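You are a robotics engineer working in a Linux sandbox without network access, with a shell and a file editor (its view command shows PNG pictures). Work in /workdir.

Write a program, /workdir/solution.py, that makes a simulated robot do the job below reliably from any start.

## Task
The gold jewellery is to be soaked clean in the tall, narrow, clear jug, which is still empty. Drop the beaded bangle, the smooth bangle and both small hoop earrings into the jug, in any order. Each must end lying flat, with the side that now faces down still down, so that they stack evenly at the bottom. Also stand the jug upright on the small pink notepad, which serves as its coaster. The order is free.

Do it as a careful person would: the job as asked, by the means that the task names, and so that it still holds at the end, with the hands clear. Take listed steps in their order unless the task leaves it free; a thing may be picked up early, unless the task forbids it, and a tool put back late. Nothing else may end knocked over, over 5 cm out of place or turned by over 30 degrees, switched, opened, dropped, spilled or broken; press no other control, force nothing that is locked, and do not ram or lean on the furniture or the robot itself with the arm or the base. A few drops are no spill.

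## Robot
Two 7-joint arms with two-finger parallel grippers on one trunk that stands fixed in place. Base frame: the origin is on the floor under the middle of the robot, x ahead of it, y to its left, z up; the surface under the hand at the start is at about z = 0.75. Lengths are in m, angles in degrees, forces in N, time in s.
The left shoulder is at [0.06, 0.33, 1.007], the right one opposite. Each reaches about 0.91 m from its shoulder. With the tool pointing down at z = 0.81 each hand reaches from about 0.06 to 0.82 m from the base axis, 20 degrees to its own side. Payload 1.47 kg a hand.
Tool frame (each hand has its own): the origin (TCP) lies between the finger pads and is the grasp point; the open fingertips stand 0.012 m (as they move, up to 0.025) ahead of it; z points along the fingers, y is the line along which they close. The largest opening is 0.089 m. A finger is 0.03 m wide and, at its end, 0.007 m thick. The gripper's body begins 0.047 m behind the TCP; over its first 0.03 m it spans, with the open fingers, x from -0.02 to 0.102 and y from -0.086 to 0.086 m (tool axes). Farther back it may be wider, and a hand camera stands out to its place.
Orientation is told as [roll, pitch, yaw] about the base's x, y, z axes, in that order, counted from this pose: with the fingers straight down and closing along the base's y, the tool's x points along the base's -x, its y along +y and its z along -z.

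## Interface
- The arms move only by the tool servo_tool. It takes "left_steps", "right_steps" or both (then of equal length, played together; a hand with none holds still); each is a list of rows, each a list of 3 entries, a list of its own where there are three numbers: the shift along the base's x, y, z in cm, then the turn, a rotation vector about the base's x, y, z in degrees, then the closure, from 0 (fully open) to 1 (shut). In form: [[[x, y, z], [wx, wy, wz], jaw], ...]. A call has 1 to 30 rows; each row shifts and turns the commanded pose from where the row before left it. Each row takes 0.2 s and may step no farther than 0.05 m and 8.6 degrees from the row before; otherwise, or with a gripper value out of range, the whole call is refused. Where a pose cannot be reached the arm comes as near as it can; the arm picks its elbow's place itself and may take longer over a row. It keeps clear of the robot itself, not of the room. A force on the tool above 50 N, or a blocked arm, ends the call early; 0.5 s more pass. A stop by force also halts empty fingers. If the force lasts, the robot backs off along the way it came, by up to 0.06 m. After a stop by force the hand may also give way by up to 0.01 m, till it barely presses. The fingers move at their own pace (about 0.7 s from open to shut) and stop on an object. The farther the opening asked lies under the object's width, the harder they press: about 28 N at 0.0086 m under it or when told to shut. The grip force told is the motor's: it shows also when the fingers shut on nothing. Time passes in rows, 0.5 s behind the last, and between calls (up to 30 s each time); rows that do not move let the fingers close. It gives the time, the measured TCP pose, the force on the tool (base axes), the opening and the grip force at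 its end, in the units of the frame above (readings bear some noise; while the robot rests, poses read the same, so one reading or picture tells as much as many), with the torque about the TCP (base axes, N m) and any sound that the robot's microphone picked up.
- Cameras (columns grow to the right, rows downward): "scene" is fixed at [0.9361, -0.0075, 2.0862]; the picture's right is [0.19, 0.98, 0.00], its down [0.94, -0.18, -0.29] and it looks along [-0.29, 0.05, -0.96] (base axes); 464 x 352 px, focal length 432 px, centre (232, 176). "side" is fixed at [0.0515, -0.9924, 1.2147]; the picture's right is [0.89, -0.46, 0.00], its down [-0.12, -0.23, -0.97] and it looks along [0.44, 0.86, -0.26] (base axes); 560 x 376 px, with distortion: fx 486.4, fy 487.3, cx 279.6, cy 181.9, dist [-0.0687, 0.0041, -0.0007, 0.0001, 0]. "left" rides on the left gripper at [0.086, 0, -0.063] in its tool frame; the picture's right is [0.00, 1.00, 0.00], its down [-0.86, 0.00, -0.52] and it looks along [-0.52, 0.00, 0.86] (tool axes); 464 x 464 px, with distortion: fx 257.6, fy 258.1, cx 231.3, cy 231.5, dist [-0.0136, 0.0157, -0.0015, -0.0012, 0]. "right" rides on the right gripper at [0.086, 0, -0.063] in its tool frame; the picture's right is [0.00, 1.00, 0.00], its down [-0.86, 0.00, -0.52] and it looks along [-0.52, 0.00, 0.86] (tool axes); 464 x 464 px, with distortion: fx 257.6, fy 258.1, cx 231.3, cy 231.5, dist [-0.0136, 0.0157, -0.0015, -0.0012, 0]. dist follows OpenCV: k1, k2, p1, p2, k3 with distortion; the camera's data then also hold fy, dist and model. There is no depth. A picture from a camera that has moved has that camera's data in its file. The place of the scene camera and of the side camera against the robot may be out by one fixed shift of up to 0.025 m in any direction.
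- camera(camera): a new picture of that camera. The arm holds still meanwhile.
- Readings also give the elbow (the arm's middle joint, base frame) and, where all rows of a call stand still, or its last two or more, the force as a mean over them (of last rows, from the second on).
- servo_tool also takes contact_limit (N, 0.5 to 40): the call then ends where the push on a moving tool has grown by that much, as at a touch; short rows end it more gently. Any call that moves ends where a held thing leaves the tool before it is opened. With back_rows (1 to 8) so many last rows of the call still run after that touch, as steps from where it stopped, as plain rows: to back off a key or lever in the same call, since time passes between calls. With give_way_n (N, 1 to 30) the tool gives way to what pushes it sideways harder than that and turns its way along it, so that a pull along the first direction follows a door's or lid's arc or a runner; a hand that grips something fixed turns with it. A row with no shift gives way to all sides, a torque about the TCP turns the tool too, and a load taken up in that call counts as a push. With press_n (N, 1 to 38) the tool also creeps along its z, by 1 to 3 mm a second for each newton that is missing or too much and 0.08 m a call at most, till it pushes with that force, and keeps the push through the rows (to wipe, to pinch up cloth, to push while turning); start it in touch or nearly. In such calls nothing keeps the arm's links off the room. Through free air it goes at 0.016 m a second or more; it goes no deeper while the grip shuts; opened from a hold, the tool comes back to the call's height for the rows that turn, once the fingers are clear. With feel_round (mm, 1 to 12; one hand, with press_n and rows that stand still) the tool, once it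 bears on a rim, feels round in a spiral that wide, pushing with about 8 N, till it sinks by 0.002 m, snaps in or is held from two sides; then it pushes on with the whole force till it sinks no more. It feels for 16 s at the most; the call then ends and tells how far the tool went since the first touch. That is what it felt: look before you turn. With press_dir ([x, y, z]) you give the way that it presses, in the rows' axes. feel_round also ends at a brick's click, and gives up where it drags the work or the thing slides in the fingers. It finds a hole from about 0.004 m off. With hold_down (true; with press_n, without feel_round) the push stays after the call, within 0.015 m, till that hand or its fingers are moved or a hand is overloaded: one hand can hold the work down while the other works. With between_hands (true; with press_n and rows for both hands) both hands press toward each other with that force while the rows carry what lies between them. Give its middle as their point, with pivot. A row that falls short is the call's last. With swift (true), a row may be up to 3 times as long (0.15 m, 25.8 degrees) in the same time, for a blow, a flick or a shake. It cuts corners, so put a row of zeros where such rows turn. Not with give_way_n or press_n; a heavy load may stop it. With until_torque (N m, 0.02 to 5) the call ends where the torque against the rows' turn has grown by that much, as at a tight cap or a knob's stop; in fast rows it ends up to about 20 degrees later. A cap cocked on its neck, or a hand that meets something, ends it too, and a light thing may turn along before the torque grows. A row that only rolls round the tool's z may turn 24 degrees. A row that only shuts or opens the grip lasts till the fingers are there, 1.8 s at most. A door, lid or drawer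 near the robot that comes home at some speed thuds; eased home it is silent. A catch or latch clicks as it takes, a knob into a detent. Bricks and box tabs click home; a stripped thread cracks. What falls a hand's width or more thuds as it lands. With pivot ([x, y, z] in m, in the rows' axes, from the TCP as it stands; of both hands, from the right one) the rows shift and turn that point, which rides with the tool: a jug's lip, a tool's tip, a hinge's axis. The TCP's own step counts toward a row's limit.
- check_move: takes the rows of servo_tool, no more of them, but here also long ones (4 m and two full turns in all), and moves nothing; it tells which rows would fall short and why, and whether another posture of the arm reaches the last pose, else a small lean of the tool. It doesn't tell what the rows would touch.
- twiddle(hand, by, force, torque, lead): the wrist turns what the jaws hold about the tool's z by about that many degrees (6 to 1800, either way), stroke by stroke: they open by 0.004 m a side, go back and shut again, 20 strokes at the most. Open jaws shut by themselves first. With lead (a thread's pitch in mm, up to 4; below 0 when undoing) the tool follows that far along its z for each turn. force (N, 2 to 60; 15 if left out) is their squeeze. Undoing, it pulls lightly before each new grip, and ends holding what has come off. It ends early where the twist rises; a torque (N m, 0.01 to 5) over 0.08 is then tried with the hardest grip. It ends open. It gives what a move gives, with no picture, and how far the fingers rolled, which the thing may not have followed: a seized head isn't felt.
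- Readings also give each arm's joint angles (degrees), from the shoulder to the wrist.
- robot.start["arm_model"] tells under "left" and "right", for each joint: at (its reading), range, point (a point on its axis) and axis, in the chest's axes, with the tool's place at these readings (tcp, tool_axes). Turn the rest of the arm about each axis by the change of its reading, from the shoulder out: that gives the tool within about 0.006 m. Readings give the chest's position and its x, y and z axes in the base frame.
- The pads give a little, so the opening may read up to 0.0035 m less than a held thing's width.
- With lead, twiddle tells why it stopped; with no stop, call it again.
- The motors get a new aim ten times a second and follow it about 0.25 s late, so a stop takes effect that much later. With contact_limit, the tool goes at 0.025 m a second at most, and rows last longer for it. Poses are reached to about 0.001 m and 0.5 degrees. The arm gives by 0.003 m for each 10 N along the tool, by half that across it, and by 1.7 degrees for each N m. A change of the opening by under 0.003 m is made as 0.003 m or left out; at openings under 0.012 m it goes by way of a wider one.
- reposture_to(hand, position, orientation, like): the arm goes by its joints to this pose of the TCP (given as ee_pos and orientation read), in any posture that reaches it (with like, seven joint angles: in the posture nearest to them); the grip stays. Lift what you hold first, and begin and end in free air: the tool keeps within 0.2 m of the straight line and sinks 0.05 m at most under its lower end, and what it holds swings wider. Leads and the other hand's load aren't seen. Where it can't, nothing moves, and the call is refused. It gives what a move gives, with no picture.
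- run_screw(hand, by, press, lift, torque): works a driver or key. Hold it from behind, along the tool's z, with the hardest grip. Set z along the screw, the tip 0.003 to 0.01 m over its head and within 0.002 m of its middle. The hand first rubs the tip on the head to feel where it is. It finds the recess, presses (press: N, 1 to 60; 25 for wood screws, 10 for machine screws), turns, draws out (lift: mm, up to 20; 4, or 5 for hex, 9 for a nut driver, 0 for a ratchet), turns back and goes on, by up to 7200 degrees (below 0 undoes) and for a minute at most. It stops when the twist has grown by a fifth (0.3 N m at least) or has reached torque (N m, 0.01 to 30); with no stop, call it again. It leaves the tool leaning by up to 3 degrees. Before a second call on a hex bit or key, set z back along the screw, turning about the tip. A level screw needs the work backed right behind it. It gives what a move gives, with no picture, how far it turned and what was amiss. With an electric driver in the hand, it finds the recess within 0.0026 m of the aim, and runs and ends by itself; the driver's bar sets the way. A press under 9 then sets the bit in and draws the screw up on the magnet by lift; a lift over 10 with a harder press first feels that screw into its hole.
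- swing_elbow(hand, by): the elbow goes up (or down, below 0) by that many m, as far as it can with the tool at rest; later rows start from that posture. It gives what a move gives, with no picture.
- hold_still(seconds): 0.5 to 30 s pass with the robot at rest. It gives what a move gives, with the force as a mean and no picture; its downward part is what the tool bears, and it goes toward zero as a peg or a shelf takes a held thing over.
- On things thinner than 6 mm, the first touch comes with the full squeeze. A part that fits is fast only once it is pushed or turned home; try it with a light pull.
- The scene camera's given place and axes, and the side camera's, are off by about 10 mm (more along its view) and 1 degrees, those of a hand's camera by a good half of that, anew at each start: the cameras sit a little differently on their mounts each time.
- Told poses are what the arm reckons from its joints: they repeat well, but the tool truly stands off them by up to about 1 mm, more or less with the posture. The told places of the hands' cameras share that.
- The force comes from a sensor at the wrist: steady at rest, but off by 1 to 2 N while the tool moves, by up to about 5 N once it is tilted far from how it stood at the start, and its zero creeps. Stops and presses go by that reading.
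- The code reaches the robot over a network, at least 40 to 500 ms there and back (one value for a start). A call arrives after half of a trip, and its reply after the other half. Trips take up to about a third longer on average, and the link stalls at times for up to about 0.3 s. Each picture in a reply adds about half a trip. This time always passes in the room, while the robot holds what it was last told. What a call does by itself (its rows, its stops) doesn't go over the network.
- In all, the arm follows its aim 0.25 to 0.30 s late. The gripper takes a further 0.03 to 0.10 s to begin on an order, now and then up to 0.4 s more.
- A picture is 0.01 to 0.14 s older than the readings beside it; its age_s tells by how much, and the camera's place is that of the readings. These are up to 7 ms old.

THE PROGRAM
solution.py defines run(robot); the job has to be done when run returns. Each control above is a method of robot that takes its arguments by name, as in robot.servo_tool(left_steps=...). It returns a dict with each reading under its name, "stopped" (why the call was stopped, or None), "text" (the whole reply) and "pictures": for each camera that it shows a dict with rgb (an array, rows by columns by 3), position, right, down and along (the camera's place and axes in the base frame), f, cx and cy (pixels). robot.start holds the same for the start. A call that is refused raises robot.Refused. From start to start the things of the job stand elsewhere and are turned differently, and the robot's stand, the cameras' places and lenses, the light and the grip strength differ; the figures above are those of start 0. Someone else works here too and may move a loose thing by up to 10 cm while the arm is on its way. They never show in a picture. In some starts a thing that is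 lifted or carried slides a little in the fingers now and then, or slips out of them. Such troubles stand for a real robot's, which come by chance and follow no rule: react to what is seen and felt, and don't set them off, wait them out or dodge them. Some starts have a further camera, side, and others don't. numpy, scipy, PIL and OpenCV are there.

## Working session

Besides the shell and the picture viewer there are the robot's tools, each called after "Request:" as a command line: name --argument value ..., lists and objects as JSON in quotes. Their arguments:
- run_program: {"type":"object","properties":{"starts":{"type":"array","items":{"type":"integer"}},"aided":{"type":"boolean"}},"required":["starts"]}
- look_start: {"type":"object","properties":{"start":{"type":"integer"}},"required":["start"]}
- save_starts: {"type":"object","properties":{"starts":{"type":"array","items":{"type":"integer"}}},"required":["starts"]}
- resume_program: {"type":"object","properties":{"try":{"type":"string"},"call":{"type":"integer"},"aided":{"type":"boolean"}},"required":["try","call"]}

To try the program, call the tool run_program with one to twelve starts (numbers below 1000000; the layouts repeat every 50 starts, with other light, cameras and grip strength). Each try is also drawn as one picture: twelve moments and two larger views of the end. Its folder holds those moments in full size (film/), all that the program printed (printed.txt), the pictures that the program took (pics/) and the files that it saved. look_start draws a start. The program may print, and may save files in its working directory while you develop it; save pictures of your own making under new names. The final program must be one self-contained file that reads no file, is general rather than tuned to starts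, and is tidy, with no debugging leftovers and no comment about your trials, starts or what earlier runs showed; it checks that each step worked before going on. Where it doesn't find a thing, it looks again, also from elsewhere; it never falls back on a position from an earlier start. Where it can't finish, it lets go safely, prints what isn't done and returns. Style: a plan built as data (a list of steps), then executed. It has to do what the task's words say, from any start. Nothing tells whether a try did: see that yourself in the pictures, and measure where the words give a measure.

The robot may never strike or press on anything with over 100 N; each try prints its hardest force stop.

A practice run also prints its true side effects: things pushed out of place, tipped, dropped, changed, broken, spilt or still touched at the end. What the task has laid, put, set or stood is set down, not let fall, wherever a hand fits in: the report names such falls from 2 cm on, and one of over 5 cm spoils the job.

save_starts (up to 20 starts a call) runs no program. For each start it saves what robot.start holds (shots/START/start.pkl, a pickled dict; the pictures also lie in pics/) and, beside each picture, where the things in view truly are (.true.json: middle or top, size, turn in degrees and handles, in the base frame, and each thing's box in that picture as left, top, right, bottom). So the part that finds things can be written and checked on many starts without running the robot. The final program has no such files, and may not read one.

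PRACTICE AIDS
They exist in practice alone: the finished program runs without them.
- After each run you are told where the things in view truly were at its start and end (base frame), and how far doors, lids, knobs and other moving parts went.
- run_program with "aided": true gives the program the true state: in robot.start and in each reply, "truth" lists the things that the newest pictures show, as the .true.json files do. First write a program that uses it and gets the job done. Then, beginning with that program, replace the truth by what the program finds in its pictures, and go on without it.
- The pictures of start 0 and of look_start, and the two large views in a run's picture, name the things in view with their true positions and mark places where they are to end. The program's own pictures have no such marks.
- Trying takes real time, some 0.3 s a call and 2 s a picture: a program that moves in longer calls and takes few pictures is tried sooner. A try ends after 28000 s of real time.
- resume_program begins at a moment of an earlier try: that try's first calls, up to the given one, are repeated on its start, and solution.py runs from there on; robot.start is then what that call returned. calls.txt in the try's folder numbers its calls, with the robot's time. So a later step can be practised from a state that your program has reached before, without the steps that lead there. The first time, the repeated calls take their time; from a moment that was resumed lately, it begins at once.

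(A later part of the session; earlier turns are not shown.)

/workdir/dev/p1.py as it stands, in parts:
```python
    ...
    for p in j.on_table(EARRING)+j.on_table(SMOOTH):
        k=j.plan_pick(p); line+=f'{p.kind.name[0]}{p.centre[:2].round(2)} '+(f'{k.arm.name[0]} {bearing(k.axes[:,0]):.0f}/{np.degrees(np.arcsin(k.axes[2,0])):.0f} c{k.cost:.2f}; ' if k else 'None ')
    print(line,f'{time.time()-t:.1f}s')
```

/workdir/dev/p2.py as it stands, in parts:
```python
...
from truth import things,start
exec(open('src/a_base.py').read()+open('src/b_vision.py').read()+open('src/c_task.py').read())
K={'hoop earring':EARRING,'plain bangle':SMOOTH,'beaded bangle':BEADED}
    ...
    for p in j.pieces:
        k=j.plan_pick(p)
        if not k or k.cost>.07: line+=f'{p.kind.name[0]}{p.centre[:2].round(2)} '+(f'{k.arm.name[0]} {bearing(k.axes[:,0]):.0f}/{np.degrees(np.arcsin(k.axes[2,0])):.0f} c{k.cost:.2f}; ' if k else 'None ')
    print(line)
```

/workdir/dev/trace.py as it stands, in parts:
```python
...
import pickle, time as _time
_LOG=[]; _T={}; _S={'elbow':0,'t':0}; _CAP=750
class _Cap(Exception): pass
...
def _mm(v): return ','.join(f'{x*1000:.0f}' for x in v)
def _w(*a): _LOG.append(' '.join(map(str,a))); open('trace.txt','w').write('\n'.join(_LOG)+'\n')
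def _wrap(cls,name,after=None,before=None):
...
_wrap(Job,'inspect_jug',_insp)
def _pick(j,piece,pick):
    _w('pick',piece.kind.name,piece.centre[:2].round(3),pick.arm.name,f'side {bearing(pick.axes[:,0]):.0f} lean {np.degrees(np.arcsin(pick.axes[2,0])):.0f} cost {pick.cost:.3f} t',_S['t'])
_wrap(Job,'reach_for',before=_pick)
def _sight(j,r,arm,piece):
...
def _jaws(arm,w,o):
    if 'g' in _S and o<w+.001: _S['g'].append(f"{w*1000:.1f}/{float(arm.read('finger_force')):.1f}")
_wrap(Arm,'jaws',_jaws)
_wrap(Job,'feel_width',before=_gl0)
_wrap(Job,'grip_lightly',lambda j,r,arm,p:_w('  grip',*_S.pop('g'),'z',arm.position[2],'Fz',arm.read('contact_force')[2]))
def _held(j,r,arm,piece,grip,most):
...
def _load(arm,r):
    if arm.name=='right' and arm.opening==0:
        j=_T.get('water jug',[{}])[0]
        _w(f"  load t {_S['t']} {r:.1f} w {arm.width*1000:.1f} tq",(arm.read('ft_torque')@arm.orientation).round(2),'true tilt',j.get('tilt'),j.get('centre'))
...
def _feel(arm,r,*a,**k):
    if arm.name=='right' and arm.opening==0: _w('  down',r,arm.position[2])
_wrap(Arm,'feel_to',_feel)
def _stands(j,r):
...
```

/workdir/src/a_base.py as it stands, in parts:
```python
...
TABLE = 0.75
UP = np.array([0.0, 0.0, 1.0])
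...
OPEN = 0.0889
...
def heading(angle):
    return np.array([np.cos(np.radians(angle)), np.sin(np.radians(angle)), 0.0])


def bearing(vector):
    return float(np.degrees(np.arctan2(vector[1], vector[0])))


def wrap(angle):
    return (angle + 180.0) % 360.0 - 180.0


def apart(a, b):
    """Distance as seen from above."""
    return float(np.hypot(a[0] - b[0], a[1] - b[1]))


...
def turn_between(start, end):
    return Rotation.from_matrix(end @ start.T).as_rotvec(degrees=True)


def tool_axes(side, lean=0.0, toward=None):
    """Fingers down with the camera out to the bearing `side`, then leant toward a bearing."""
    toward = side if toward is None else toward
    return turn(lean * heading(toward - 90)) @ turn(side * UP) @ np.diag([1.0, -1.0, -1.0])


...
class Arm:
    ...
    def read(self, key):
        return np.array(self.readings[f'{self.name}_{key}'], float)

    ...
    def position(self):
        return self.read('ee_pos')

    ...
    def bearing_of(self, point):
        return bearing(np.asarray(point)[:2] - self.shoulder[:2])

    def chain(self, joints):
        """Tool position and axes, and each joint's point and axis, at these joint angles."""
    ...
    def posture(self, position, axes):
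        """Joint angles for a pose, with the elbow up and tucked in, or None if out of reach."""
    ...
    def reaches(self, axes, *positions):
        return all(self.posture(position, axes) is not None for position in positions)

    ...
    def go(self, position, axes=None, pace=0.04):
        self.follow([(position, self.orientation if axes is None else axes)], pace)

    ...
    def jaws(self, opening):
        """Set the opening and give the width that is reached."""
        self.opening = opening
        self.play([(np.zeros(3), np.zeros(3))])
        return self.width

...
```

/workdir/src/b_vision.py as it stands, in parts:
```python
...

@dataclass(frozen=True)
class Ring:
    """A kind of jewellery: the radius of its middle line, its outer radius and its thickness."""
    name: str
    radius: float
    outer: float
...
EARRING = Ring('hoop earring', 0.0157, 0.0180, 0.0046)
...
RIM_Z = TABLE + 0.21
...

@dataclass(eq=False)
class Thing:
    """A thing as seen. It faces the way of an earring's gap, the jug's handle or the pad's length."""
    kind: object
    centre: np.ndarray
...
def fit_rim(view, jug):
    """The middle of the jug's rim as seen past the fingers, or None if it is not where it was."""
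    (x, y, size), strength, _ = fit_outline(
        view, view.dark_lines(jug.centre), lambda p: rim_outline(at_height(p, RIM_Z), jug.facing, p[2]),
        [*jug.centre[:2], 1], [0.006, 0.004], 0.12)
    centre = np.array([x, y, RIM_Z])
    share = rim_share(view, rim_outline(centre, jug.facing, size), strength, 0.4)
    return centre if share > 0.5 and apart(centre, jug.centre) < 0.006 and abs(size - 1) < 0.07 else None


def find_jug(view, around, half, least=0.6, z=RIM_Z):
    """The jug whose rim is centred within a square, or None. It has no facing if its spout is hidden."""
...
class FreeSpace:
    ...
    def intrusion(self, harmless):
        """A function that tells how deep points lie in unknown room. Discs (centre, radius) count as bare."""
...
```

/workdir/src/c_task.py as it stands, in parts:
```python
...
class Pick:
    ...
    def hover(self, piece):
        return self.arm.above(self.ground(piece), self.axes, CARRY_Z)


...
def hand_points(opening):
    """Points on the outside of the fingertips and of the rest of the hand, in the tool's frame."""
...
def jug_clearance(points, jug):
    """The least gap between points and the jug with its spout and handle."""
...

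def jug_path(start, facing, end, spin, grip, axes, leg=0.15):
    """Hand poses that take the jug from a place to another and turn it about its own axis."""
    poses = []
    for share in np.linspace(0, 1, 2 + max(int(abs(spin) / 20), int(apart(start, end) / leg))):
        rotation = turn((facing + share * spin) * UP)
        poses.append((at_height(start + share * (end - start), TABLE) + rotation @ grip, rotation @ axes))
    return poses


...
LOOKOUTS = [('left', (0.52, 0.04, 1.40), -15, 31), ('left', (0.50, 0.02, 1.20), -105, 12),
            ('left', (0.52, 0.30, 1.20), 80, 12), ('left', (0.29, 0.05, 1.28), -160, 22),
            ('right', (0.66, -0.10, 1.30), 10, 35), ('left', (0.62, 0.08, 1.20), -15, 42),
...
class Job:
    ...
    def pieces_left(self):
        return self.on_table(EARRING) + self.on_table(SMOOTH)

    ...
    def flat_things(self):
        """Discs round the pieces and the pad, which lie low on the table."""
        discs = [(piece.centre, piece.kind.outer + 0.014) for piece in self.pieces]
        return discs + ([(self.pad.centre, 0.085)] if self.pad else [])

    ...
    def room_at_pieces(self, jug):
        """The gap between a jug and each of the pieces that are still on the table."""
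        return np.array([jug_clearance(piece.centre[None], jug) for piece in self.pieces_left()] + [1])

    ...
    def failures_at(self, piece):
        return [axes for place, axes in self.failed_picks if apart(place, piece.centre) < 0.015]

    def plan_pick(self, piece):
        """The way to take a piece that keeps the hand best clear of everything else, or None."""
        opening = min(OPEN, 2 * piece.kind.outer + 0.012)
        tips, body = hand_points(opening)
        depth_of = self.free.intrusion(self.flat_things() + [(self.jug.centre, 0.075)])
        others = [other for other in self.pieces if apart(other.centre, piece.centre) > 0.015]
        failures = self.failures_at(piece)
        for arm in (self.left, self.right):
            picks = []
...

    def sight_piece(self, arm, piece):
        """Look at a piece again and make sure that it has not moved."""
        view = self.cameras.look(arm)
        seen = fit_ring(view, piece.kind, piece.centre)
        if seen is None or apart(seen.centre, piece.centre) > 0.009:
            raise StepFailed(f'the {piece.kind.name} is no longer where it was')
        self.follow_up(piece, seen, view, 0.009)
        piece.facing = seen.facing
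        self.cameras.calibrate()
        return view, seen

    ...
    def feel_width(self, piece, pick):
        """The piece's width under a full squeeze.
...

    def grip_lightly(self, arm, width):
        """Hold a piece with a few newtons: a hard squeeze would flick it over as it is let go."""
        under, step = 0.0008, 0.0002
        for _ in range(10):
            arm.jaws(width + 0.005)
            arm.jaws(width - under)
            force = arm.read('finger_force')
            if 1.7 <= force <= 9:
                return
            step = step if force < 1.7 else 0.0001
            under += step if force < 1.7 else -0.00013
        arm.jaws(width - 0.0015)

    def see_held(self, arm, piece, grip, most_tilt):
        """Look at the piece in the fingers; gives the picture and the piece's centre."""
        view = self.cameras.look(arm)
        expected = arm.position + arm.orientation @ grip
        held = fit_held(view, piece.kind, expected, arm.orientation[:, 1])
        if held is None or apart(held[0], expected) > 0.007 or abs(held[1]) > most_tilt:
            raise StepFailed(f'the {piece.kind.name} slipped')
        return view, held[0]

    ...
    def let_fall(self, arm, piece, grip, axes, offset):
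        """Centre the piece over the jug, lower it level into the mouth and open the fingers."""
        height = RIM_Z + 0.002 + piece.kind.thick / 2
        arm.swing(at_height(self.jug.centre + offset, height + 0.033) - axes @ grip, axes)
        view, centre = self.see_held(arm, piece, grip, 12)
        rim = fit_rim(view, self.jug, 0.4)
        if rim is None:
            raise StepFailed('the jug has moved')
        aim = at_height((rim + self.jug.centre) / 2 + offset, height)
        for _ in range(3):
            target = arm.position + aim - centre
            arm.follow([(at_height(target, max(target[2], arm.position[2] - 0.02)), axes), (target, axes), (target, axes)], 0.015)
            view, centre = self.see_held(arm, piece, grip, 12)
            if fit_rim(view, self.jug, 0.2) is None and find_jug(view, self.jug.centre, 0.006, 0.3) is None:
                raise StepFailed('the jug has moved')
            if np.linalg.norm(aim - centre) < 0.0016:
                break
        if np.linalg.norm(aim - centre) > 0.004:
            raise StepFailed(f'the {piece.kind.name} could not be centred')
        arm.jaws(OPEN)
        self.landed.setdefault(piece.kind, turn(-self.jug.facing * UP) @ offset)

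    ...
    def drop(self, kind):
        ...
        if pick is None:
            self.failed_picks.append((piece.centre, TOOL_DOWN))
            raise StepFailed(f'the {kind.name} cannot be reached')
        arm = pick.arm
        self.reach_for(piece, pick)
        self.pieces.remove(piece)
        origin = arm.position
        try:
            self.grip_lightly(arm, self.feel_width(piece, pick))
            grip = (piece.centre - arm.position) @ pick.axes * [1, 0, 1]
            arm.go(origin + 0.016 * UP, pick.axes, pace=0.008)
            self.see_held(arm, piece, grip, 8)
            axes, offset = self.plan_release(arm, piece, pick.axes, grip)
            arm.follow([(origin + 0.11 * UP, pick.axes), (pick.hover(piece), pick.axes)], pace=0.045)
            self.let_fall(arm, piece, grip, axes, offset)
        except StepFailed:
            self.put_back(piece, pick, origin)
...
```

```bash
cd /workdir; python3 - <<'E'
b=open('src/b_vision.py').read()
b=b.replace("return centre if share > 0.5 and","return centre if share > 0.38 and")
open('src/b_vision.py','w').write(b)
c=open('src/c_task.py').read()
c=c.replace('''        rim = fit_rim(view, self.jug, 0.4)''','''        rim = fit_rim(view, self.jug)''')
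c=c.replace('''            if fit_rim(view, self.jug, 0.2) is None and find_jug(view, self.jug.centre, 0.006, 0.3) is None:''','''            if fit_rim(view, self.jug) is None and find_jug(view, self.jug.centre, 0.004, 0.35) is None:''')
c=c.replace("('left', (0.29, 0.05, 1.28), -160, 22)","('left', (0.23, 0.06, 1.30), -160, 12)")
c=c.replace('''def jug_path(''','''def arm_clears_jug(arm, position, axes, jug):
    """Whether the arm reaches a pose with its forearm and wrist clear of the jug's rim."""
    joints = arm.posture(position, axes)
    if joints is None:
        return False
    _, _, points, spins = arm.chain(joints)
    links = np.vstack([np.linspace(points[3], points[4], 8), np.linspace(points[4], points[6], 4),
                       points[4] + 0.04 * spins[5], points[4] - 0.04 * spins[5]])
    aside = np.linalg.norm(links[:, :2] - jug.centre[:2], axis=1) - 0.06
    return np.hypot(np.maximum(aside, 0), np.maximum(links[:, 2] - RIM_Z, 0)).min() > 0.066


def jug_path(''',1)
c=c.replace('''        return np.array([jug_clearance(piece.centre[None], jug) for piece in self.pieces_left()] + [1])''','''        gaps = [1]
        for piece in self.pieces_left():
            inward, far = -heading(self.left.bearing_of(piece.centre)), apart(piece.centre, self.left.shoulder) > 0.62
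            wrist = piece.centre + np.outer((0.08, 0.16, 0.24) if far else (0.08,), inward)
            gaps.append(min(jug_clearance(piece.centre[None], jug), jug_clearance(wrist, jug) + 0.025))
        return np.array(gaps)''')
c=c.replace('"""The gap between a jug and each of the pieces that are still on the table."""','"""The gap between a jug and the left hand and wrist at each piece that is still on the table."""')
old=c[c.index("    def plan_pick"):c.index("    def sight_piece")]
new='''    def pick_cost(self, piece, pick, depth_of):
        """How near a way of taking a piece brings the hand to other things; None if it will not do."""
        ground, lean = pick.ground(piece), np.degrees(np.arcsin(pick.axes[2, 0]))
        low, high = (ground + points @ pick.axes.T for points in hand_points(pick.opening))
        room = jug_clearance(np.vstack([low, high]), self.jug)
        on_gap = piece.kind is EARRING and abs(heading(piece.facing) @ pick.axes[:, 1]) > 0.6
        if room < 0.008 or (lean > 1 and on_gap):
            return None
        on_table = low[low[:, 2] < TABLE + 0.013, :2]
        near = [np.linalg.norm(on_table - other.centre[:2], axis=1).min() - other.kind.outer
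                for other in self.pieces if apart(other.centre, piece.centre) > 0.015]
        depths, failures = depth_of(high), self.failures_at(piece)
        return ((lean > 1) * (0.6 - 0.3 * len(failures)) + 0.003 * lean + 0.01 * on_gap
                + 0.00005 * abs(wrap(bearing(pick.axes[:, 0]) - pick.arm.bearing_of(piece.centre)))
                + 2 * max(0, 0.04 - room) + sum(10 * max(0, 0.008 - gap) + 0.5 * (gap < 0.001) for gap in near)
                + 2 * depth_of(low).sum() + 0.3 * depths.sum() + 8 * max(0, depths.max() - 0.02)
                + 0.15 * sum(np.linalg.norm(turn_between(axes, pick.axes)) < 25 for axes in failures))

    def plan_pick(self, piece):
        """The way to take a piece that keeps the hand best clear of everything else, or None."""
        depth_of = self.free.intrusion(self.flat_things() + [(self.jug.centre, 0.075)])
        for arm in (self.left, self.right):
            picks = [Pick(arm, tool_axes(side, lean), min(OPEN, 2 * piece.kind.outer + 0.01))
                     for side, lean in itertools.product(range(0, 360, 10), (0, 12, 22, 32, 42, 52))]
            costs = {pick: self.pick_cost(piece, pick, depth_of) for pick in picks}
            for pick in sorted((pick for pick in picks if costs[pick] is not None), key=costs.get):
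                ground = pick.ground(piece)
                beyond = ground - 0.003 * UP + 0.008 * heading(arm.bearing_of(ground))
                if (arm_clears_jug(arm, beyond, pick.axes, self.jug) and arm.reaches(pick.axes, ground + 0.11 * UP)
                        and pick.hover(piece) is not None):
                    return pick
        return None

'''
c=c.replace(old,new)
c=c.replace('''@dataclass
class Pick:
    """A way to take a piece: the hand, its axes and its opening."""
    cost: float
''','''@dataclass(eq=False)
class Pick:
    """A way to take a piece: the hand, its axes and its opening."""
''')
old=c[c.index("    def grip_lightly"):c.index("    def see_held")]
new='''    def grip_lightly(self, piece, pick):
        """Hold a piece with a few newtons: a hard squeeze would flick it over as it is let go."""
        arm, width = pick.arm, self.feel_width(piece, pick)
        under, step = 0.0008, 0.0002
        for _ in range(10):
            arm.jaws(width + 0.005)
            reached, force = arm.jaws(width - under), arm.read('finger_force')
            if reached < width - under - 0.0008:
                width, under = self.feel_width(piece, pick), 0.0008
            elif force < 1.7:
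                under += step
            elif force > 9:
                under, step = under - 0.00013, 0.0001
            else:
                return
        arm.jaws(width - 0.0015)

'''
c=c.replace(old,new)
c=c.replace("self.grip_lightly(arm, self.feel_width(piece, pick))","self.grip_lightly(piece, pick)")
open('src/c_task.py','w').write(c)
t=open('dev/trace.py').read()
t=t.replace("cost {pick.cost:.3f} t'","cost {j.pick_cost(piece,pick,j.free.intrusion(j.flat_things()+[(j.jug.centre,.075)])):.3f} t'")
t=t.replace("def _pick(j,piece,pick):\n","def _pick(j,piece,pick):\n    _S['pk']=(piece,pick)\n")
t=t.replace("_wrap(Job,'feel_width',before=_gl0)\n","")
t=t.replace("_wrap(Job,'grip_lightly',lambda j,r,arm,p:_w('  grip',*_S.pop('g'),'z',arm.position[2],'Fz',arm.read('contact_force')[2]))","_wrap(Job,'grip_lightly',lambda j,r,p,k:_w('  grip',*_S.pop('g'),'z',k.arm.position[2],'Fz',k.arm.read('contact_force')[2]),_gl0)")
t=t.replace("if 'g' in _S and o<w+.001:","if 'g' in _S and (o<w-.0003 or arm.read('finger_force')>.6):")
t=t.replace("    if arm.name=='right' and arm.opening==0: _w('  down',r,arm.position[2])","    if arm.name=='right' and arm.opening==0: _w('  down',r,arm.position[2])\n    elif r and 'pk' in _S and arm is _S['pk'][1].arm and arm.position[2]<.9: _w('  touch',_mm((arm.position-_S['pk'][1].ground(_S['pk'][0]))*10),'/10 F',arm.read('contact_force'),'tq',arm.read('ft_torque'))")
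t=t.replace("    if arm.name=='right' and arm.opening==0:\n        j=","    if arm.opening==.045: _w('  unloaded',r)\n    if arm.name=='right' and arm.opening==0:\n        j=")
t=t.replace("_CAP=750","_CAP=520")
open('dev/trace.py','w').write(t)
for f in ('dev/p1.py','dev/p2.py'):
    p=open(f).read(); p=p.replace("k=j.plan_pick(p)\n","k=j.plan_pick(p); setattr(k,'cost',j.pick_cost(p,k,j.free.intrusion(j.flat_things()+[(j.jug.centre,.075)]))) if k else 0\n").replace("k=j.plan_pick(p); line","k=j.plan_pick(p); setattr(k,'cost',j.pick_cost(p,k,j.free.intrusion(j.flat_things()+[(j.jug.centre,.075)]))) if k else 0; line"); open(f,'w').write(p)
E
./build.sh dev/trace.py; python3 -W error dev/p1.py 2>&1 | grep -v '^right\|^left (0.[56]'; python3 dev/p2.py 0 | grep -v "True room 0.[012][0-9][0-9] $"
```

```text
1393 solution.py
Exception ignored in: <_io.FileIO name='src/a_base.py' mode='rb' closefd=True>
Traceback (most recent call last):
  File "/workdir/dev/p1.py", line 4, in <module>
    exec(open('src/a_base.py').read()+open('src/b_vision.py').read()+open('src/c_task.py').read())
ResourceWarning: unclosed file <_io.TextIOWrapper name='src/a_base.py' mode='r' encoding='UTF-8'>
Exception ignored in: <_io.FileIO name='src/b_vision.py' mode='rb' closefd=True>
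Traceback (most recent call last):
  File "/workdir/dev/p1.py", line 4, in <module>
    exec(open('src/a_base.py').read()+open('src/b_vision.py').read()+open('src/c_task.py').read())
ResourceWarning: unclosed file <_io.TextIOWrapper name='src/b_vision.py' mode='r' encoding='UTF-8'>
Exception ignored in: <_io.FileIO name='src/c_task.py' mode='rb' closefd=True>
Traceback (most recent call last):
  File "/workdir/dev/p1.py", line 4, in <module>
    exec(open('src/a_base.py').read()+open('src/b_vision.py').read()+open('src/c_task.py').read())
ResourceWarning: unclosed file <_io.TextIOWrapper name='src/c_task.py' mode='r' encoding='UTF-8'>
Exception ignored in: <_io.FileIO name='/workdir/shots/0/start.pkl' mode='rb' closefd=True>
Traceback (most recent call last):
  File "/workdir/truth.py", line 9, in start
    def start(s): return pickle.load(open(f'/workdir/shots/{s}/start.pkl','rb'))
ResourceWarning: unclosed file <_io.BufferedReader name='/workdir/shots/0/start.pkl'>
Exception ignored in: <_io.FileIO name='runs/027_start0/pics/006_left.json' mode='rb' closefd=True>
Traceback (most recent call last):
  File "/workdir/dev/vis.py", line 3, in load
    p=json.load(open(f.replace('.png','.json')))
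ResourceWarning: unclosed file <_io.TextIOWrapper name='runs/027_start0/pics/006_left.json' mode='r' encoding='UTF-8'>
Exception ignored in: <_io.FileIO name='runs/027_start0/pics/009_left.json' mode='rb' closefd=True>
Traceback (most recent call last):
  File "/workdir/dev/vis.py", line 3, in load
    p=json.load(open(f.replace('.png','.json')))
ResourceWarning: unclosed file <_io.TextIOWrapper name='runs/027_start0/pics/009_left.json' mode='r' encoding='UTF-8'>
Exception ignored in: <_io.FileIO name='runs/027_start0/pics/011_left.json' mode='rb' closefd=True>
Traceback (most recent call last):
  File "/workdir/dev/vis.py", line 3, in load
    p=json.load(open(f.replace('.png','.json')))
ResourceWarning: unclosed file <_io.TextIOWrapper name='runs/027_start0/pics/011_left.json' mode='r' encoding='UTF-8'>
Exception ignored in: <_io.FileIO name='runs/027_start0/pics/015_right.json' mode='rb' closefd=True>
Traceback (most recent call last):
  File "/workdir/dev/vis.py", line 3, in load
    p=json.load(open(f.replace('.png','.json')))
ResourceWarning: unclosed file <_io.TextIOWrapper name='runs/027_start0/pics/015_right.json' mode='r' encoding='UTF-8'>
Exception ignored in: <_io.FileIO name='runs/027_start0/pics/018_right.json' mode='rb' closefd=True>
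Traceback (most recent call last):
  File "/workdir/dev/vis.py", line 3, in load
    p=json.load(open(f.replace('.png','.json')))
ResourceWarning: unclosed file <_io.TextIOWrapper name='runs/027_start0/pics/018_right.json' mode='r' encoding='UTF-8'>
Exception ignored in: <_io.FileIO name='runs/027_start0/pics/020_right.json' mode='rb' closefd=True>
Traceback (most recent call last):
  File "/workdir/dev/vis.py", line 3, in load
    p=json.load(open(f.replace('.png','.json')))
ResourceWarning: unclosed file <_io.TextIOWrapper name='runs/027_start0/pics/020_right.json' mode='r' encoding='UTF-8'>
Exception ignored in: <_io.FileIO name='/workdir/shots/1/start.pkl' mode='rb' closefd=True>
Traceback (most recent call last):
  File "/workdir/truth.py", line 9, in start
    def start(s): return pickle.load(open(f'/workdir/shots/{s}/start.pkl','rb'))
ResourceWarning: unclosed file <_io.BufferedReader name='/workdir/shots/1/start.pkl'>
Exception ignored in: <_io.FileIO name='runs/027_start1/pics/006_left.json' mode='rb' closefd=True>
Traceback (most recent call last):
  File "/workdir/dev/vis.py", line 3, in load
    p=json.load(open(f.replace('.png','.json')))
ResourceWarning: unclosed file <_io.TextIOWrapper name='runs/027_start1/pics/006_left.json' mode='r' encoding='UTF-8'>
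Exception ignored in: <_io.FileIO name='runs/027_start1/pics/009_left.json' mode='rb' closefd=True>
Traceback (most recent call last):
  File "/workdir/dev/vis.py", line 3, in load
    p=json.load(open(f.replace('.png','.json')))
ResourceWarning: unclosed file <_io.TextIOWrapper name='runs/027_start1/pics/009_left.json' mode='r' encoding='UTF-8'>
Exception ignored in: <_io.FileIO name='runs/027_start1/pics/011_left.json' mode='rb' closefd=True>
Traceback (most recent call last):
  File "/workdir/dev/vis.py", line 3, in load
    p=json.load(open(f.replace('.png','.json')))
ResourceWarning: unclosed file <_io.TextIOWrapper name='runs/027_start1/pics/011_left.json' mode='r' encoding='UTF-8'>
Exception ignored in: <_io.FileIO name='runs/027_start1/pics/015_right.json' mode='rb' closefd=True>
Traceback (most recent call last):
  File "/workdir/dev/vis.py", line 3, in load
    p=json.load(open(f.replace('.png','.json')))
ResourceWarning: unclosed file <_io.TextIOWrapper name='runs/027_start1/pics/015_right.json' mode='r' encoding='UTF-8'>
Exception ignored in: <_io.FileIO name='runs/027_start1/pics/018_right.json' mode='rb' closefd=True>
Traceback (most recent call last):
  File "/workdir/dev/vis.py", line 3, in load
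    p=json.load(open(f.replace('.png','.json')))
ResourceWarning: unclosed file <_io.TextIOWrapper name='runs/027_start1/pics/018_right.json' mode='r' encoding='UTF-8'>
Exception ignored in: <_io.FileIO name='runs/027_start1/pics/020_right.json' mode='rb' closefd=True>
Traceback (most recent call last):
  File "/workdir/dev/vis.py", line 3, in load
    p=json.load(open(f.replace('.png','.json')))
ResourceWarning: unclosed file <_io.TextIOWrapper name='runs/027_start1/pics/020_right.json' mode='r' encoding='UTF-8'>
Exception ignored in: <_io.FileIO name='/workdir/shots/3/start.pkl' mode='rb' closefd=True>
Traceback (most recent call last):
  File "/workdir/truth.py", line 9, in start
    def start(s): return pickle.load(open(f'/workdir/shots/{s}/start.pkl','rb'))
ResourceWarning: unclosed file <_io.BufferedReader name='/workdir/shots/3/start.pkl'>
Exception ignored in: <_io.FileIO name='runs/027_start3/pics/006_left.json' mode='rb' closefd=True>
Traceback (most recent call last):
  File "/workdir/dev/vis.py", line 3, in load
    p=json.load(open(f.replace('.png','.json')))
ResourceWarning: unclosed file <_io.TextIOWrapper name='runs/027_start3/pics/006_left.json' mode='r' encoding='UTF-8'>
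Exception ignored in: <_io.FileIO name='runs/027_start3/pics/009_left.json' mode='rb' closefd=True>
Traceback (most recent call last):
  File "/workdir/dev/vis.py", line 3, in load
    p=json.load(open(f.replace('.png','.json')))
ResourceWarning: unclosed file <_io.TextIOWrapper name='runs/027_start3/pics/009_left.json' mode='r' encoding='UTF-8'>
Exception ignored in: <_io.FileIO name='runs/027_start3/pics/011_left.json' mode='rb' closefd=True>
Traceback (most recent call last):
  File "/workdir/dev/vis.py", line 3, in load
    p=json.load(open(f.replace('.png','.json')))
ResourceWarning: unclosed file <_io.TextIOWrapper name='runs/027_start3/pics/011_left.json' mode='r' encoding='UTF-8'>
Exception ignored in: <_io.FileIO name='runs/027_start3/pics/015_right.json' mode='rb' closefd=True>
Traceback (most recent call last):
  File "/workdir/dev/vis.py", line 3, in load
    p=json.load(open(f.replace('.png','.json')))
ResourceWarning: unclosed file <_io.TextIOWrapper name='runs/027_start3/pics/015_right.json' mode='r' encoding='UTF-8'>
Exception ignored in: <_io.FileIO name='runs/027_start3/pics/018_right.json' mode='rb' closefd=True>
Traceback (most recent call last):
  File "/workdir/dev/vis.py", line 3, in load
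    p=json.load(open(f.replace('.png','.json')))
ResourceWarning: unclosed file <_io.TextIOWrapper name='runs/027_start3/pics/018_right.json' mode='r' encoding='UTF-8'>
Exception ignored in: <_io.FileIO name='runs/027_start3/pics/020_right.json' mode='rb' closefd=True>
Traceback (most recent call last):
  File "/workdir/dev/vis.py", line 3, in load
    p=json.load(open(f.replace('.png','.json')))
ResourceWarning: unclosed file <_io.TextIOWrapper name='runs/027_start3/pics/020_right.json' mode='r' encoding='UTF-8'>
Exception ignored in: <_io.FileIO name='/workdir/shots/7/start.pkl' mode='rb' closefd=True>
Traceback (most recent call last):
  File "/workdir/truth.py", line 9, in start
    def start(s): return pickle.load(open(f'/workdir/shots/{s}/start.pkl','rb'))
ResourceWarning: unclosed file <_io.BufferedReader name='/workdir/shots/7/start.pkl'>
Exception ignored in: <_io.FileIO name='runs/027_start7/pics/006_left.json' mode='rb' closefd=True>
Traceback (most recent call last):
  File "/workdir/dev/vis.py", line 3, in load
    p=json.load(open(f.replace('.png','.json')))
ResourceWarning: unclosed file <_io.TextIOWrapper name='runs/027_start7/pics/006_left.json' mode='r' encoding='UTF-8'>
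Exception ignored in: <_io.FileIO name='runs/027_start7/pics/009_left.json' mode='rb' closefd=True>
Traceback (most recent call last):
  File "/workdir/dev/vis.py", line 3, in load
    p=json.load(open(f.replace('.png','.json')))
ResourceWarning: unclosed file <_io.TextIOWrapper name='runs/027_start7/pics/009_left.json' mode='r' encoding='UTF-8'>
Exception ignored in: <_io.FileIO name='runs/027_start7/pics/011_left.json' mode='rb' closefd=True>
Traceback (most recent call last):
  File "/workdir/dev/vis.py", line 3, in load
    p=json.load(open(f.replace('.png','.json')))
ResourceWarning: unclosed file <_io.TextIOWrapper name='runs/027_start7/pics/011_left.json' mode='r' encoding='UTF-8'>
Exception ignored in: <_io.FileIO name='runs/027_start7/pics/015_right.json' mode='rb' closefd=True>
Traceback (most recent call last):
  File "/workdir/dev/vis.py", line 3, in load
    p=json.load(open(f.replace('.png','.json')))
ResourceWarning: unclosed file <_io.TextIOWrapper name='runs/027_start7/pics/015_right.json' mode='r' encoding='UTF-8'>
Exception ignored in: <_io.FileIO name='runs/027_start7/pics/018_right.json' mode='rb' closefd=True>
Traceback (most recent call last):
  File "/workdir/dev/vis.py", line 3, in load
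    p=json.load(open(f.replace('.png','.json')))
ResourceWarning: unclosed file <_io.TextIOWrapper name='runs/027_start7/pics/018_right.json' mode='r' encoding='UTF-8'>
Exception ignored in: <_io.FileIO name='runs/027_start7/pics/020_right.json' mode='rb' closefd=True>
Traceback (most recent call last):
  File "/workdir/dev/vis.py", line 3, in load
    p=json.load(open(f.replace('.png','.json')))
ResourceWarning: unclosed file <_io.TextIOWrapper name='runs/027_start7/pics/020_right.json' mode='r' encoding='UTF-8'>
Exception ignored in: <_io.FileIO name='/workdir/shots/11/start.pkl' mode='rb' closefd=True>
Traceback (most recent call last):
  File "/workdir/truth.py", line 9, in start
    def start(s): return pickle.load(open(f'/workdir/shots/{s}/start.pkl','rb'))
ResourceWarning: unclosed file <_io.BufferedReader name='/workdir/shots/11/start.pkl'>
Exception ignored in: <_io.FileIO name='runs/027_start11/pics/005_left.json' mode='rb' closefd=True>
Traceback (most recent call last):
  File "/workdir/dev/vis.py", line 3, in load
    p=json.load(open(f.replace('.png','.json')))
ResourceWarning: unclosed file <_io.TextIOWrapper name='runs/027_start11/pics/005_left.json' mode='r' encoding='UTF-8'>
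Exception ignored in: <_io.FileIO name='runs/027_start11/pics/007_left.json' mode='rb' closefd=True>
Traceback (most recent call last):
  File "/workdir/dev/vis.py", line 3, in load
    p=json.load(open(f.replace('.png','.json')))
ResourceWarning: unclosed file <_io.TextIOWrapper name='runs/027_start11/pics/007_left.json' mode='r' encoding='UTF-8'>
Exception ignored in: <_io.FileIO name='runs/027_start11/pics/010_left.json' mode='rb' closefd=True>
Traceback (most recent call last):
  File "/workdir/dev/vis.py", line 3, in load
    p=json.load(open(f.replace('.png','.json')))
ResourceWarning: unclosed file <_io.TextIOWrapper name='runs/027_start11/pics/010_left.json' mode='r' encoding='UTF-8'>
Exception ignored in: <_io.FileIO name='runs/027_start11/pics/014_right.json' mode='rb' closefd=True>
Traceback (most recent call last):
  File "/workdir/dev/vis.py", line 3, in load
    p=json.load(open(f.replace('.png','.json')))
ResourceWarning: unclosed file <_io.TextIOWrapper name='runs/027_start11/pics/014_right.json' mode='r' encoding='UTF-8'>
Exception ignored in: <_io.FileIO name='runs/027_start11/pics/016_right.json' mode='rb' closefd=True>
Traceback (most recent call last):
  File "/workdir/dev/vis.py", line 3, in load
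    p=json.load(open(f.replace('.png','.json')))
ResourceWarning: unclosed file <_io.TextIOWrapper name='runs/027_start11/pics/016_right.json' mode='r' encoding='UTF-8'>
Exception ignored in: <_io.FileIO name='runs/027_start11/pics/018_right.json' mode='rb' closefd=True>
Traceback (most recent call last):
  File "/workdir/dev/vis.py", line 3, in load
    p=json.load(open(f.replace('.png','.json')))
ResourceWarning: unclosed file <_io.TextIOWrapper name='runs/027_start11/pics/018_right.json' mode='r' encoding='UTF-8'>
Exception ignored in: <_io.FileIO name='/workdir/shots/11/pics/000_left.true.json' mode='rb' closefd=True>
Traceback (most recent call last):
  File "/workdir/truth.py", line 5, in things
    for t in json.load(open(f))['things']:
ResourceWarning: unclosed file <_io.TextIOWrapper name='/workdir/shots/11/pics/000_left.true.json' mode='r' encoding='UTF-8'>
Exception ignored in: <_io.FileIO name='/workdir/shots/11/pics/000_right.true.json' mode='rb' closefd=True>
Traceback (most recent call last):
  File "/workdir/truth.py", line 5, in things
    for t in json.load(open(f))['things']:
ResourceWarning: unclosed file <_io.TextIOWrapper name='/workdir/shots/11/pics/000_right.true.json' mode='r' encoding='UTF-8'>
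Exception ignored in: <_io.FileIO name='/workdir/shots/11/pics/000_scene.true.json' mode='rb' closefd=True>
Traceback (most recent call last):
  File "/workdir/truth.py", line 5, in things
    for t in json.load(open(f))['things']:
ResourceWarning: unclosed file <_io.TextIOWrapper name='/workdir/shots/11/pics/000_scene.true.json' mode='r' encoding='UTF-8'>
Exception ignored in: <_io.FileIO name='/workdir/shots/11/pics/000_side.true.json' mode='rb' closefd=True>
Traceback (most recent call last):
  File "/workdir/truth.py", line 5, in things
    for t in json.load(open(f))['things']:
ResourceWarning: unclosed file <_io.TextIOWrapper name='/workdir/shots/11/pics/000_side.true.json' mode='r' encoding='UTF-8'>
Exception ignored in: <_io.FileIO name='/workdir/shots/17/start.pkl' mode='rb' closefd=True>
Traceback (most recent call last):
  File "/workdir/truth.py", line 9, in start
    def start(s): return pickle.load(open(f'/workdir/shots/{s}/start.pkl','rb'))
ResourceWarning: unclosed file <_io.BufferedReader name='/workdir/shots/17/start.pkl'>
< truncated lines 217-296 >
...IOWrapper name='runs/027_start22/pics/006_left.json' mode='r' encoding='UTF-8'>
Exception ignored in: <_io.FileIO name='runs/027_start22/pics/009_left.json' mode='rb' closefd=True>
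Traceback (most recent call last):
  File "/workdir/dev/vis.py", line 3, in load
    p=json.load(open(f.replace('.png','.json')))
ResourceWarning: unclosed file <_io.TextIOWrapper name='runs/027_start22/pics/009_left.json' mode='r' encoding='UTF-8'>
Exception ignored in: <_io.FileIO name='runs/027_start22/pics/013_right.json' mode='rb' closefd=True>
Traceback (most recent call last):
  File "/workdir/dev/vis.py", line 3, in load
    p=json.load(open(f.replace('.png','.json')))
ResourceWarning: unclosed file <_io.TextIOWrapper name='runs/027_start22/pics/013_right.json' mode='r' encoding='UTF-8'>
Exception ignored in: <_io.FileIO name='runs/027_start22/pics/015_right.json' mode='rb' closefd=True>
Traceback (most recent call last):
  File "/workdir/dev/vis.py", line 3, in load
    p=json.load(open(f.replace('.png','.json')))
ResourceWarning: unclosed file <_io.TextIOWrapper name='runs/027_start22/pics/015_right.json' mode='r' encoding='UTF-8'>
Exception ignored in: <_io.FileIO name='runs/027_start22/pics/018_right.json' mode='rb' closefd=True>
Traceback (most recent call last):
  File "/workdir/dev/vis.py", line 3, in load
    p=json.load(open(f.replace('.png','.json')))
ResourceWarning: unclosed file <_io.TextIOWrapper name='runs/027_start22/pics/018_right.json' mode='r' encoding='UTF-8'>
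Exception ignored in: <_io.FileIO name='/workdir/shots/25/start.pkl' mode='rb' closefd=True>
Traceback (most recent call last):
  File "/workdir/truth.py", line 9, in start
    def start(s): return pickle.load(open(f'/workdir/shots/{s}/start.pkl','rb'))
ResourceWarning: unclosed file <_io.BufferedReader name='/workdir/shots/25/start.pkl'>
Exception ignored in: <_io.FileIO name='runs/027_start25/pics/006_left.json' mode='rb' closefd=True>
Traceback (most recent call last):
  File "/workdir/dev/vis.py", line 3, in load
    p=json.load(open(f.replace('.png','.json')))
ResourceWarning: unclosed file <_io.TextIOWrapper name='runs/027_start25/pics/006_left.json' mode='r' encoding='UTF-8'>
Exception ignored in: <_io.FileIO name='runs/027_start25/pics/009_left.json' mode='rb' closefd=True>
Traceback (most recent call last):
  File "/workdir/dev/vis.py", line 3, in load
    p=json.load(open(f.replace('.png','.json')))
ResourceWarning: unclosed file <_io.TextIOWrapper name='runs/027_start25/pics/009_left.json' mode='r' encoding='UTF-8'>
Exception ignored in: <_io.FileIO name='runs/027_start25/pics/011_left.json' mode='rb' closefd=True>
Traceback (most recent call last):
  File "/workdir/dev/vis.py", line 3, in load
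    p=json.load(open(f.replace('.png','.json')))
ResourceWarning: unclosed file <_io.TextIOWrapper name='runs/027_start25/pics/011_left.json' mode='r' encoding='UTF-8'>
Exception ignored in: <_io.FileIO name='runs/027_start25/pics/015_right.json' mode='rb' closefd=True>
Traceback (most recent call last):
  File "/workdir/dev/vis.py", line 3, in load
    p=json.load(open(f.replace('.png','.json')))
ResourceWarning: unclosed file <_io.TextIOWrapper name='runs/027_start25/pics/015_right.json' mode='r' encoding='UTF-8'>
Exception ignored in: <_io.FileIO name='runs/027_start25/pics/018_right.json' mode='rb' closefd=True>
Traceback (most recent call last):
  File "/workdir/dev/vis.py", line 3, in load
    p=json.load(open(f.replace('.png','.json')))
ResourceWarning: unclosed file <_io.TextIOWrapper name='runs/027_start25/pics/018_right.json' mode='r' encoding='UTF-8'>
Exception ignored in: <_io.FileIO name='runs/027_start25/pics/020_right.json' mode='rb' closefd=True>
Traceback (most recent call last):
  File "/workdir/dev/vis.py", line 3, in load
    p=json.load(open(f.replace('.png','.json')))
ResourceWarning: unclosed file <_io.TextIOWrapper name='runs/027_start25/pics/020_right.json' mode='r' encoding='UTF-8'>
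Exception ignored in: <_io.FileIO name='/workdir/shots/31/start.pkl' mode='rb' closefd=True>
Traceback (most recent call last):
  File "/workdir/truth.py", line 9, in start
    def start(s): return pickle.load(open(f'/workdir/shots/{s}/start.pkl','rb'))
ResourceWarning: unclosed file <_io.BufferedReader name='/workdir/shots/31/start.pkl'>
Exception ignored in: <_io.FileIO name='runs/027_start31/pics/006_left.json' mode='rb' closefd=True>
Traceback (most recent call last):
  File "/workdir/dev/vis.py", line 3, in load
    p=json.load(open(f.replace('.png','.json')))
ResourceWarning: unclosed file <_io.TextIOWrapper name='runs/027_start31/pics/006_left.json' mode='r' encoding='UTF-8'>
Exception ignored in: <_io.FileIO name='runs/027_start31/pics/009_left.json' mode='rb' closefd=True>
Traceback (most recent call last):
  File "/workdir/dev/vis.py", line 3, in load
    p=json.load(open(f.replace('.png','.json')))
ResourceWarning: unclosed file <_io.TextIOWrapper name='runs/027_start31/pics/009_left.json' mode='r' encoding='UTF-8'>
Exception ignored in: <_io.FileIO name='runs/027_start31/pics/011_left.json' mode='rb' closefd=True>
Traceback (most recent call last):
  File "/workdir/dev/vis.py", line 3, in load
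    p=json.load(open(f.replace('.png','.json')))
ResourceWarning: unclosed file <_io.TextIOWrapper name='runs/027_start31/pics/011_left.json' mode='r' encoding='UTF-8'>
Exception ignored in: <_io.FileIO name='runs/027_start31/pics/015_right.json' mode='rb' closefd=True>
Traceback (most recent call last):
  File "/workdir/dev/vis.py", line 3, in load
    p=json.load(open(f.replace('.png','.json')))
ResourceWarning: unclosed file <_io.TextIOWrapper name='runs/027_start31/pics/015_right.json' mode='r' encoding='UTF-8'>
Exception ignored in: <_io.FileIO name='runs/027_start31/pics/018_right.json' mode='rb' closefd=True>
Traceback (most recent call last):
  File "/workdir/dev/vis.py", line 3, in load
    p=json.load(open(f.replace('.png','.json')))
ResourceWarning: unclosed file <_io.TextIOWrapper name='runs/027_start31/pics/018_right.json' mode='r' encoding='UTF-8'>
Exception ignored in: <_io.FileIO name='runs/027_start31/pics/020_right.json' mode='rb' closefd=True>
Traceback (most recent call last):
  File "/workdir/dev/vis.py", line 3, in load
    p=json.load(open(f.replace('.png','.json')))
ResourceWarning: unclosed file <_io.TextIOWrapper name='runs/027_start31/pics/020_right.json' mode='r' encoding='UTF-8'>
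Exception ignored in: <_io.FileIO name='/workdir/shots/34/start.pkl' mode='rb' closefd=True>
Traceback (most recent call last):
  File "/workdir/truth.py", line 9, in start
    def start(s): return pickle.load(open(f'/workdir/shots/{s}/start.pkl','rb'))
ResourceWarning: unclosed file <_io.BufferedReader name='/workdir/shots/34/start.pkl'>
Exception ignored in: <_io.FileIO name='runs/027_start34/pics/006_left.json' mode='rb' closefd=True>
Traceback (most recent call last):
  File "/workdir/dev/vis.py", line 3, in load
    p=json.load(open(f.replace('.png','.json')))
ResourceWarning: unclosed file <_io.TextIOWrapper name='runs/027_start34/pics/006_left.json' mode='r' encoding='UTF-8'>
Exception ignored in: <_io.FileIO name='runs/027_start34/pics/009_left.json' mode='rb' closefd=True>
Traceback (most recent call last):
  File "/workdir/dev/vis.py", line 3, in load
    p=json.load(open(f.replace('.png','.json')))
ResourceWarning: unclosed file <_io.TextIOWrapper name='runs/027_start34/pics/009_left.json' mode='r' encoding='UTF-8'>
Exception ignored in: <_io.FileIO name='runs/027_start34/pics/011_left.json' mode='rb' closefd=True>
Traceback (most recent call last):
  File "/workdir/dev/vis.py", line 3, in load
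    p=json.load(open(f.replace('.png','.json')))
ResourceWarning: unclosed file <_io.TextIOWrapper name='runs/027_start34/pics/011_left.json' mode='r' encoding='UTF-8'>
Exception ignored in: <_io.FileIO name='runs/027_start34/pics/015_right.json' mode='rb' closefd=True>
Traceback (most recent call last):
  File "/workdir/dev/vis.py", line 3, in load
    p=json.load(open(f.replace('.png','.json')))
ResourceWarning: unclosed file <_io.TextIOWrapper name='runs/027_start34/pics/015_right.json' mode='r' encoding='UTF-8'>
Exception ignored in: <_io.FileIO name='runs/027_start34/pics/018_right.json' mode='rb' closefd=True>
Traceback (most recent call last):
  File "/workdir/dev/vis.py", line 3, in load
    p=json.load(open(f.replace('.png','.json')))
ResourceWarning: unclosed file <_io.TextIOWrapper name='runs/027_start34/pics/018_right.json' mode='r' encoding='UTF-8'>
Exception ignored in: <_io.FileIO name='runs/027_start34/pics/020_right.json' mode='rb' closefd=True>
Traceback (most recent call last):
  File "/workdir/dev/vis.py", line 3, in load
    p=json.load(open(f.replace('.png','.json')))
ResourceWarning: unclosed file <_io.TextIOWrapper name='runs/027_start34/pics/020_right.json' mode='r' encoding='UTF-8'>
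Exception ignored in: <_io.FileIO name='/workdir/shots/4/start.pkl' mode='rb' closefd=True>
Traceback (most recent call last):
  File "/workdir/truth.py", line 9, in start
    def start(s): return pickle.load(open(f'/workdir/shots/{s}/start.pkl','rb'))
ResourceWarning: unclosed file <_io.BufferedReader name='/workdir/shots/4/start.pkl'>
Exception ignored in: <_io.FileIO name='runs/027_start4/pics/005_left.json' mode='rb' closefd=True>
Traceback (most recent call last):
  File "/workdir/dev/vis.py", line 3, in load
    p=json.load(open(f.replace('.png','.json')))
ResourceWarning: unclosed file <_io.TextIOWrapper name='runs/027_start4/pics/005_left.json' mode='r' encoding='UTF-8'>
Exception ignored in: <_io.FileIO name='runs/027_start4/pics/007_left.json' mode='rb' closefd=True>
Traceback (most recent call last):
  File "/workdir/dev/vis.py", line 3, in load
    p=json.load(open(f.replace('.png','.json')))
ResourceWarning: unclosed file <_io.TextIOWrapper name='runs/027_start4/pics/007_left.json' mode='r' encoding='UTF-8'>
Exception ignored in: <_io.FileIO name='runs/027_start4/pics/010_left.json' mode='rb' closefd=True>
Traceback (most recent call last):
  File "/workdir/dev/vis.py", line 3, in load
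    p=json.load(open(f.replace('.png','.json')))
ResourceWarning: unclosed file <_io.TextIOWrapper name='runs/027_start4/pics/010_left.json' mode='r' encoding='UTF-8'>
Exception ignored in: <_io.FileIO name='runs/027_start4/pics/014_right.json' mode='rb' closefd=True>
Traceback (most recent call last):
  File "/workdir/dev/vis.py", line 3, in load
    p=json.load(open(f.replace('.png','.json')))
ResourceWarning: unclosed file <_io.TextIOWrapper name='runs/027_start4/pics/014_right.json' mode='r' encoding='UTF-8'>
Exception ignored in: <_io.FileIO name='runs/027_start4/pics/016_right.json' mode='rb' closefd=True>
Traceback (most recent call last):
  File "/workdir/dev/vis.py", line 3, in load
    p=json.load(open(f.replace('.png','.json')))
ResourceWarning: unclosed file <_io.TextIOWrapper name='runs/027_start4/pics/016_right.json' mode='r' encoding='UTF-8'>
Exception ignored in: <_io.FileIO name='runs/027_start4/pics/018_right.json' mode='rb' closefd=True>
Traceback (most recent call last):
  File "/workdir/dev/vis.py", line 3, in load
    p=json.load(open(f.replace('.png','.json')))
ResourceWarning: unclosed file <_io.TextIOWrapper name='runs/027_start4/pics/018_right.json' mode='r' encoding='UTF-8'>
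left (0.23, 0.06, 1.3) [  35.  -14.    2.   89.   11.  112. -119.]
  rim right 8 0.0 0 found True handy False [ 0.65 -0.12] 5 0.0s -> [ 0.58 -0.03] -130 0.7s True
    h[0.42 0.13] l 20/0 c0.16; h[0.51 0.31] l -30/0 c0.01; b[0.64 0.21] l -140/0 c0.13; s[0.42 0.28] l 20/0 c0.32;  0.9s
  rim right 5 0.0 1 found True handy False [0.37 0.09] -45 0.0s -> [0.5  0.03] -121 0.5s True
    h[0.4  0.22] l -50/0 c0.00; h[0.23 0.15] l -20/0 c0.52; b[0.47 0.33] l -140/0 c0.15; s[0.29 0.37] l 140/52 c1.00;  1.8s
  rim right 5 0.0 3 found True handy False [ 0.6  -0.18] -62 0.0s -> [ 0.52 -0.09] -132 0.4s True
    h[0.65 0.08] l -20/0 c0.00; h[0.64 0.28] l -90/0 c0.41; b[0.64 0.19] l -110/0 c0.01; s[0.46 0.28] l -70/0 c0.31;  1.1s
  rim right 9 0.0 7 found True handy False [ 0.26 -0.01] 80 0.0s -> [ 0.54 -0.09] -133 0.7s True
    h[0.47 0.12] l -40/0 c0.00; h[0.39 0.13] l -20/0 c0.00; b[0.43 0.23] l -10/0 c0.00; s[0.27 0.34] l 130/42 c1.13;  2.5s
  rim right 5 0.0 11 found True handy False [ 0.61 -0.17] 177 0.0s -> [ 0.5  -0.13] -106 0.9s True
    h[ 0.39 -0.03] l 10/0 c0.48; h[0.65 0.2 ] l -110/0 c0.19; s[0.56 0.08] l -30/0 c0.00; s[0.56 0.2 ] l -20/0 c0.00;  0.9s
  rim right 3 0.0 17 found True handy False [0.44 0.08] -138 0.1s -> [ 0.52 -0.01] -125 0.6s True
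    h[0.63 0.24] l -100/0 c0.18; h[0.53 0.33] l -110/0 c0.03; s[0.53 0.22] l -10/0 c0.00; b[0.62 0.32] l -150/0 c0.47;  1.0s
  rim right 3 0.0 18 found True handy False [ 0.69 -0.17] -94 0.0s -> [ 0.54 -0.07] -132 0.4s True
    h[0.57 0.15] l -20/0 c0.00; h[0.73 0.25] l 160/0 c0.56; b[0.67 0.27] l -160/0 c0.46; s[0.45 0.19] l -20/0 c0.29;  1.2s
  rim right 3 0.0 22 found True handy False [0.61 0.05] -140 0.0s -> [ 0.54 -0.09] -133 0.7s True
    h[0.76 0.02] None h[0.51 0.3 ] l -70/0 c0.03; b[0.62 0.24] l -120/0 c0.26; s[0.4  0.28] l -60/0 c0.47;  1.6s
  rim right 8 0.0 25 found True handy False [ 0.59 -0.05] 108 0.0s -> [ 0.6  -0.01] -129 0.8s True
    h[ 0.45 -0.01] l -160/0 c0.06; h[0.52 0.34] l 20/0 c0.18; b[0.6  0.15] l 110/0 c0.01; s[0.42 0.28] l 20/0 c0.35;  1.4s
  rim right 9 0.0 31 found True handy False [0.44 0.06] 94 0.0s -> [0.46 0.05] -116 0.4s True
    h[0.49 0.27] l -10/0 c0.00; h[0.86 0.14] l -30/52 c1.08; b[0.59 0.3 ] l -140/0 c0.27; s[0.47 0.36] l -70/0 c0.18;  0.9s
  rim right 8 0.0 34 found True handy False [ 0.39 -0.15] -8 0.0s -> [ 0.54 -0.05] -130 0.6s True
    h[0.61 0.16] l -20/0 c0.00; h[0.37 0.38] l -110/0 c0.36; b[0.41 0.25] l -10/0 c0.00; s[0.26 0.36] l 140/42 c1.21;  2.1s
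  rim right 4 15.0 4 found True handy False [0.66 0.05] -175 0.0s -> [ 0.6  -0.01] -129 0.4s True
    h[0.68 0.25] l -150/0 c0.49; h[0.37 0.23] l 0/0 c0.45; s[0.48 0.2 ] l -20/0 c0.00; b[0.6  0.22] l -120/0 c0.02;  0.9s
2 True [ 0.38 -0.09] -10 pad [0.79 0.01] R0.809 room 0.201 
6 True [0.42 0.  ] -96 pad [0.6  0.06] R0.668 room 0.102 
7 False [ 0.26 -0.01] 80 pad [ 0.78 -0.04] R0.776 ['r']-> [ 0.54 -0.09] -133 0.8s True room 0.160 s[0.27 0.34] l 120/12 c0.64; 
9 True [0.49 0.05] -51 pad [ 0.81 -0.03] R0.804 room 0.111 
22 False [0.61 0.05] -140 pad [ 0.83 -0.2 ] R0.784 ['r']-> [ 0.54 -0.09] -133 0.6s True room 0.152 h[0.76 0.02] None 
31 False [0.44 0.06] 95 pad [ 0.62 -0.05] R0.629 ['r']-> [0.46 0.05] -116 0.6s True room 0.159 h[0.86 0.14] l -30/42 c0.73; 
33 True [ 0.61 -0.02] 117 pad [0.79 0.05] R0.826 room 0.105 
34 False [ 0.39 -0.15] -7 pad [0.76 0.14] R0.848 ['r']-> [ 0.54 -0.05] -130 0.4s True room 0.152 s[0.25 0.36] l 150/12 c0.64; 
35 True [ 0.46 -0.1 ] 128 pad [0.83 0.08] R0.873 room 0.137 
37 True [ 0.43 -0.12] -124 pad [ 0.66 -0.13] R0.635 room 0.294 
38 True [ 0.59 -0.02] -94 pad [ 0.78 -0.13] R0.750 room 0.098 
```

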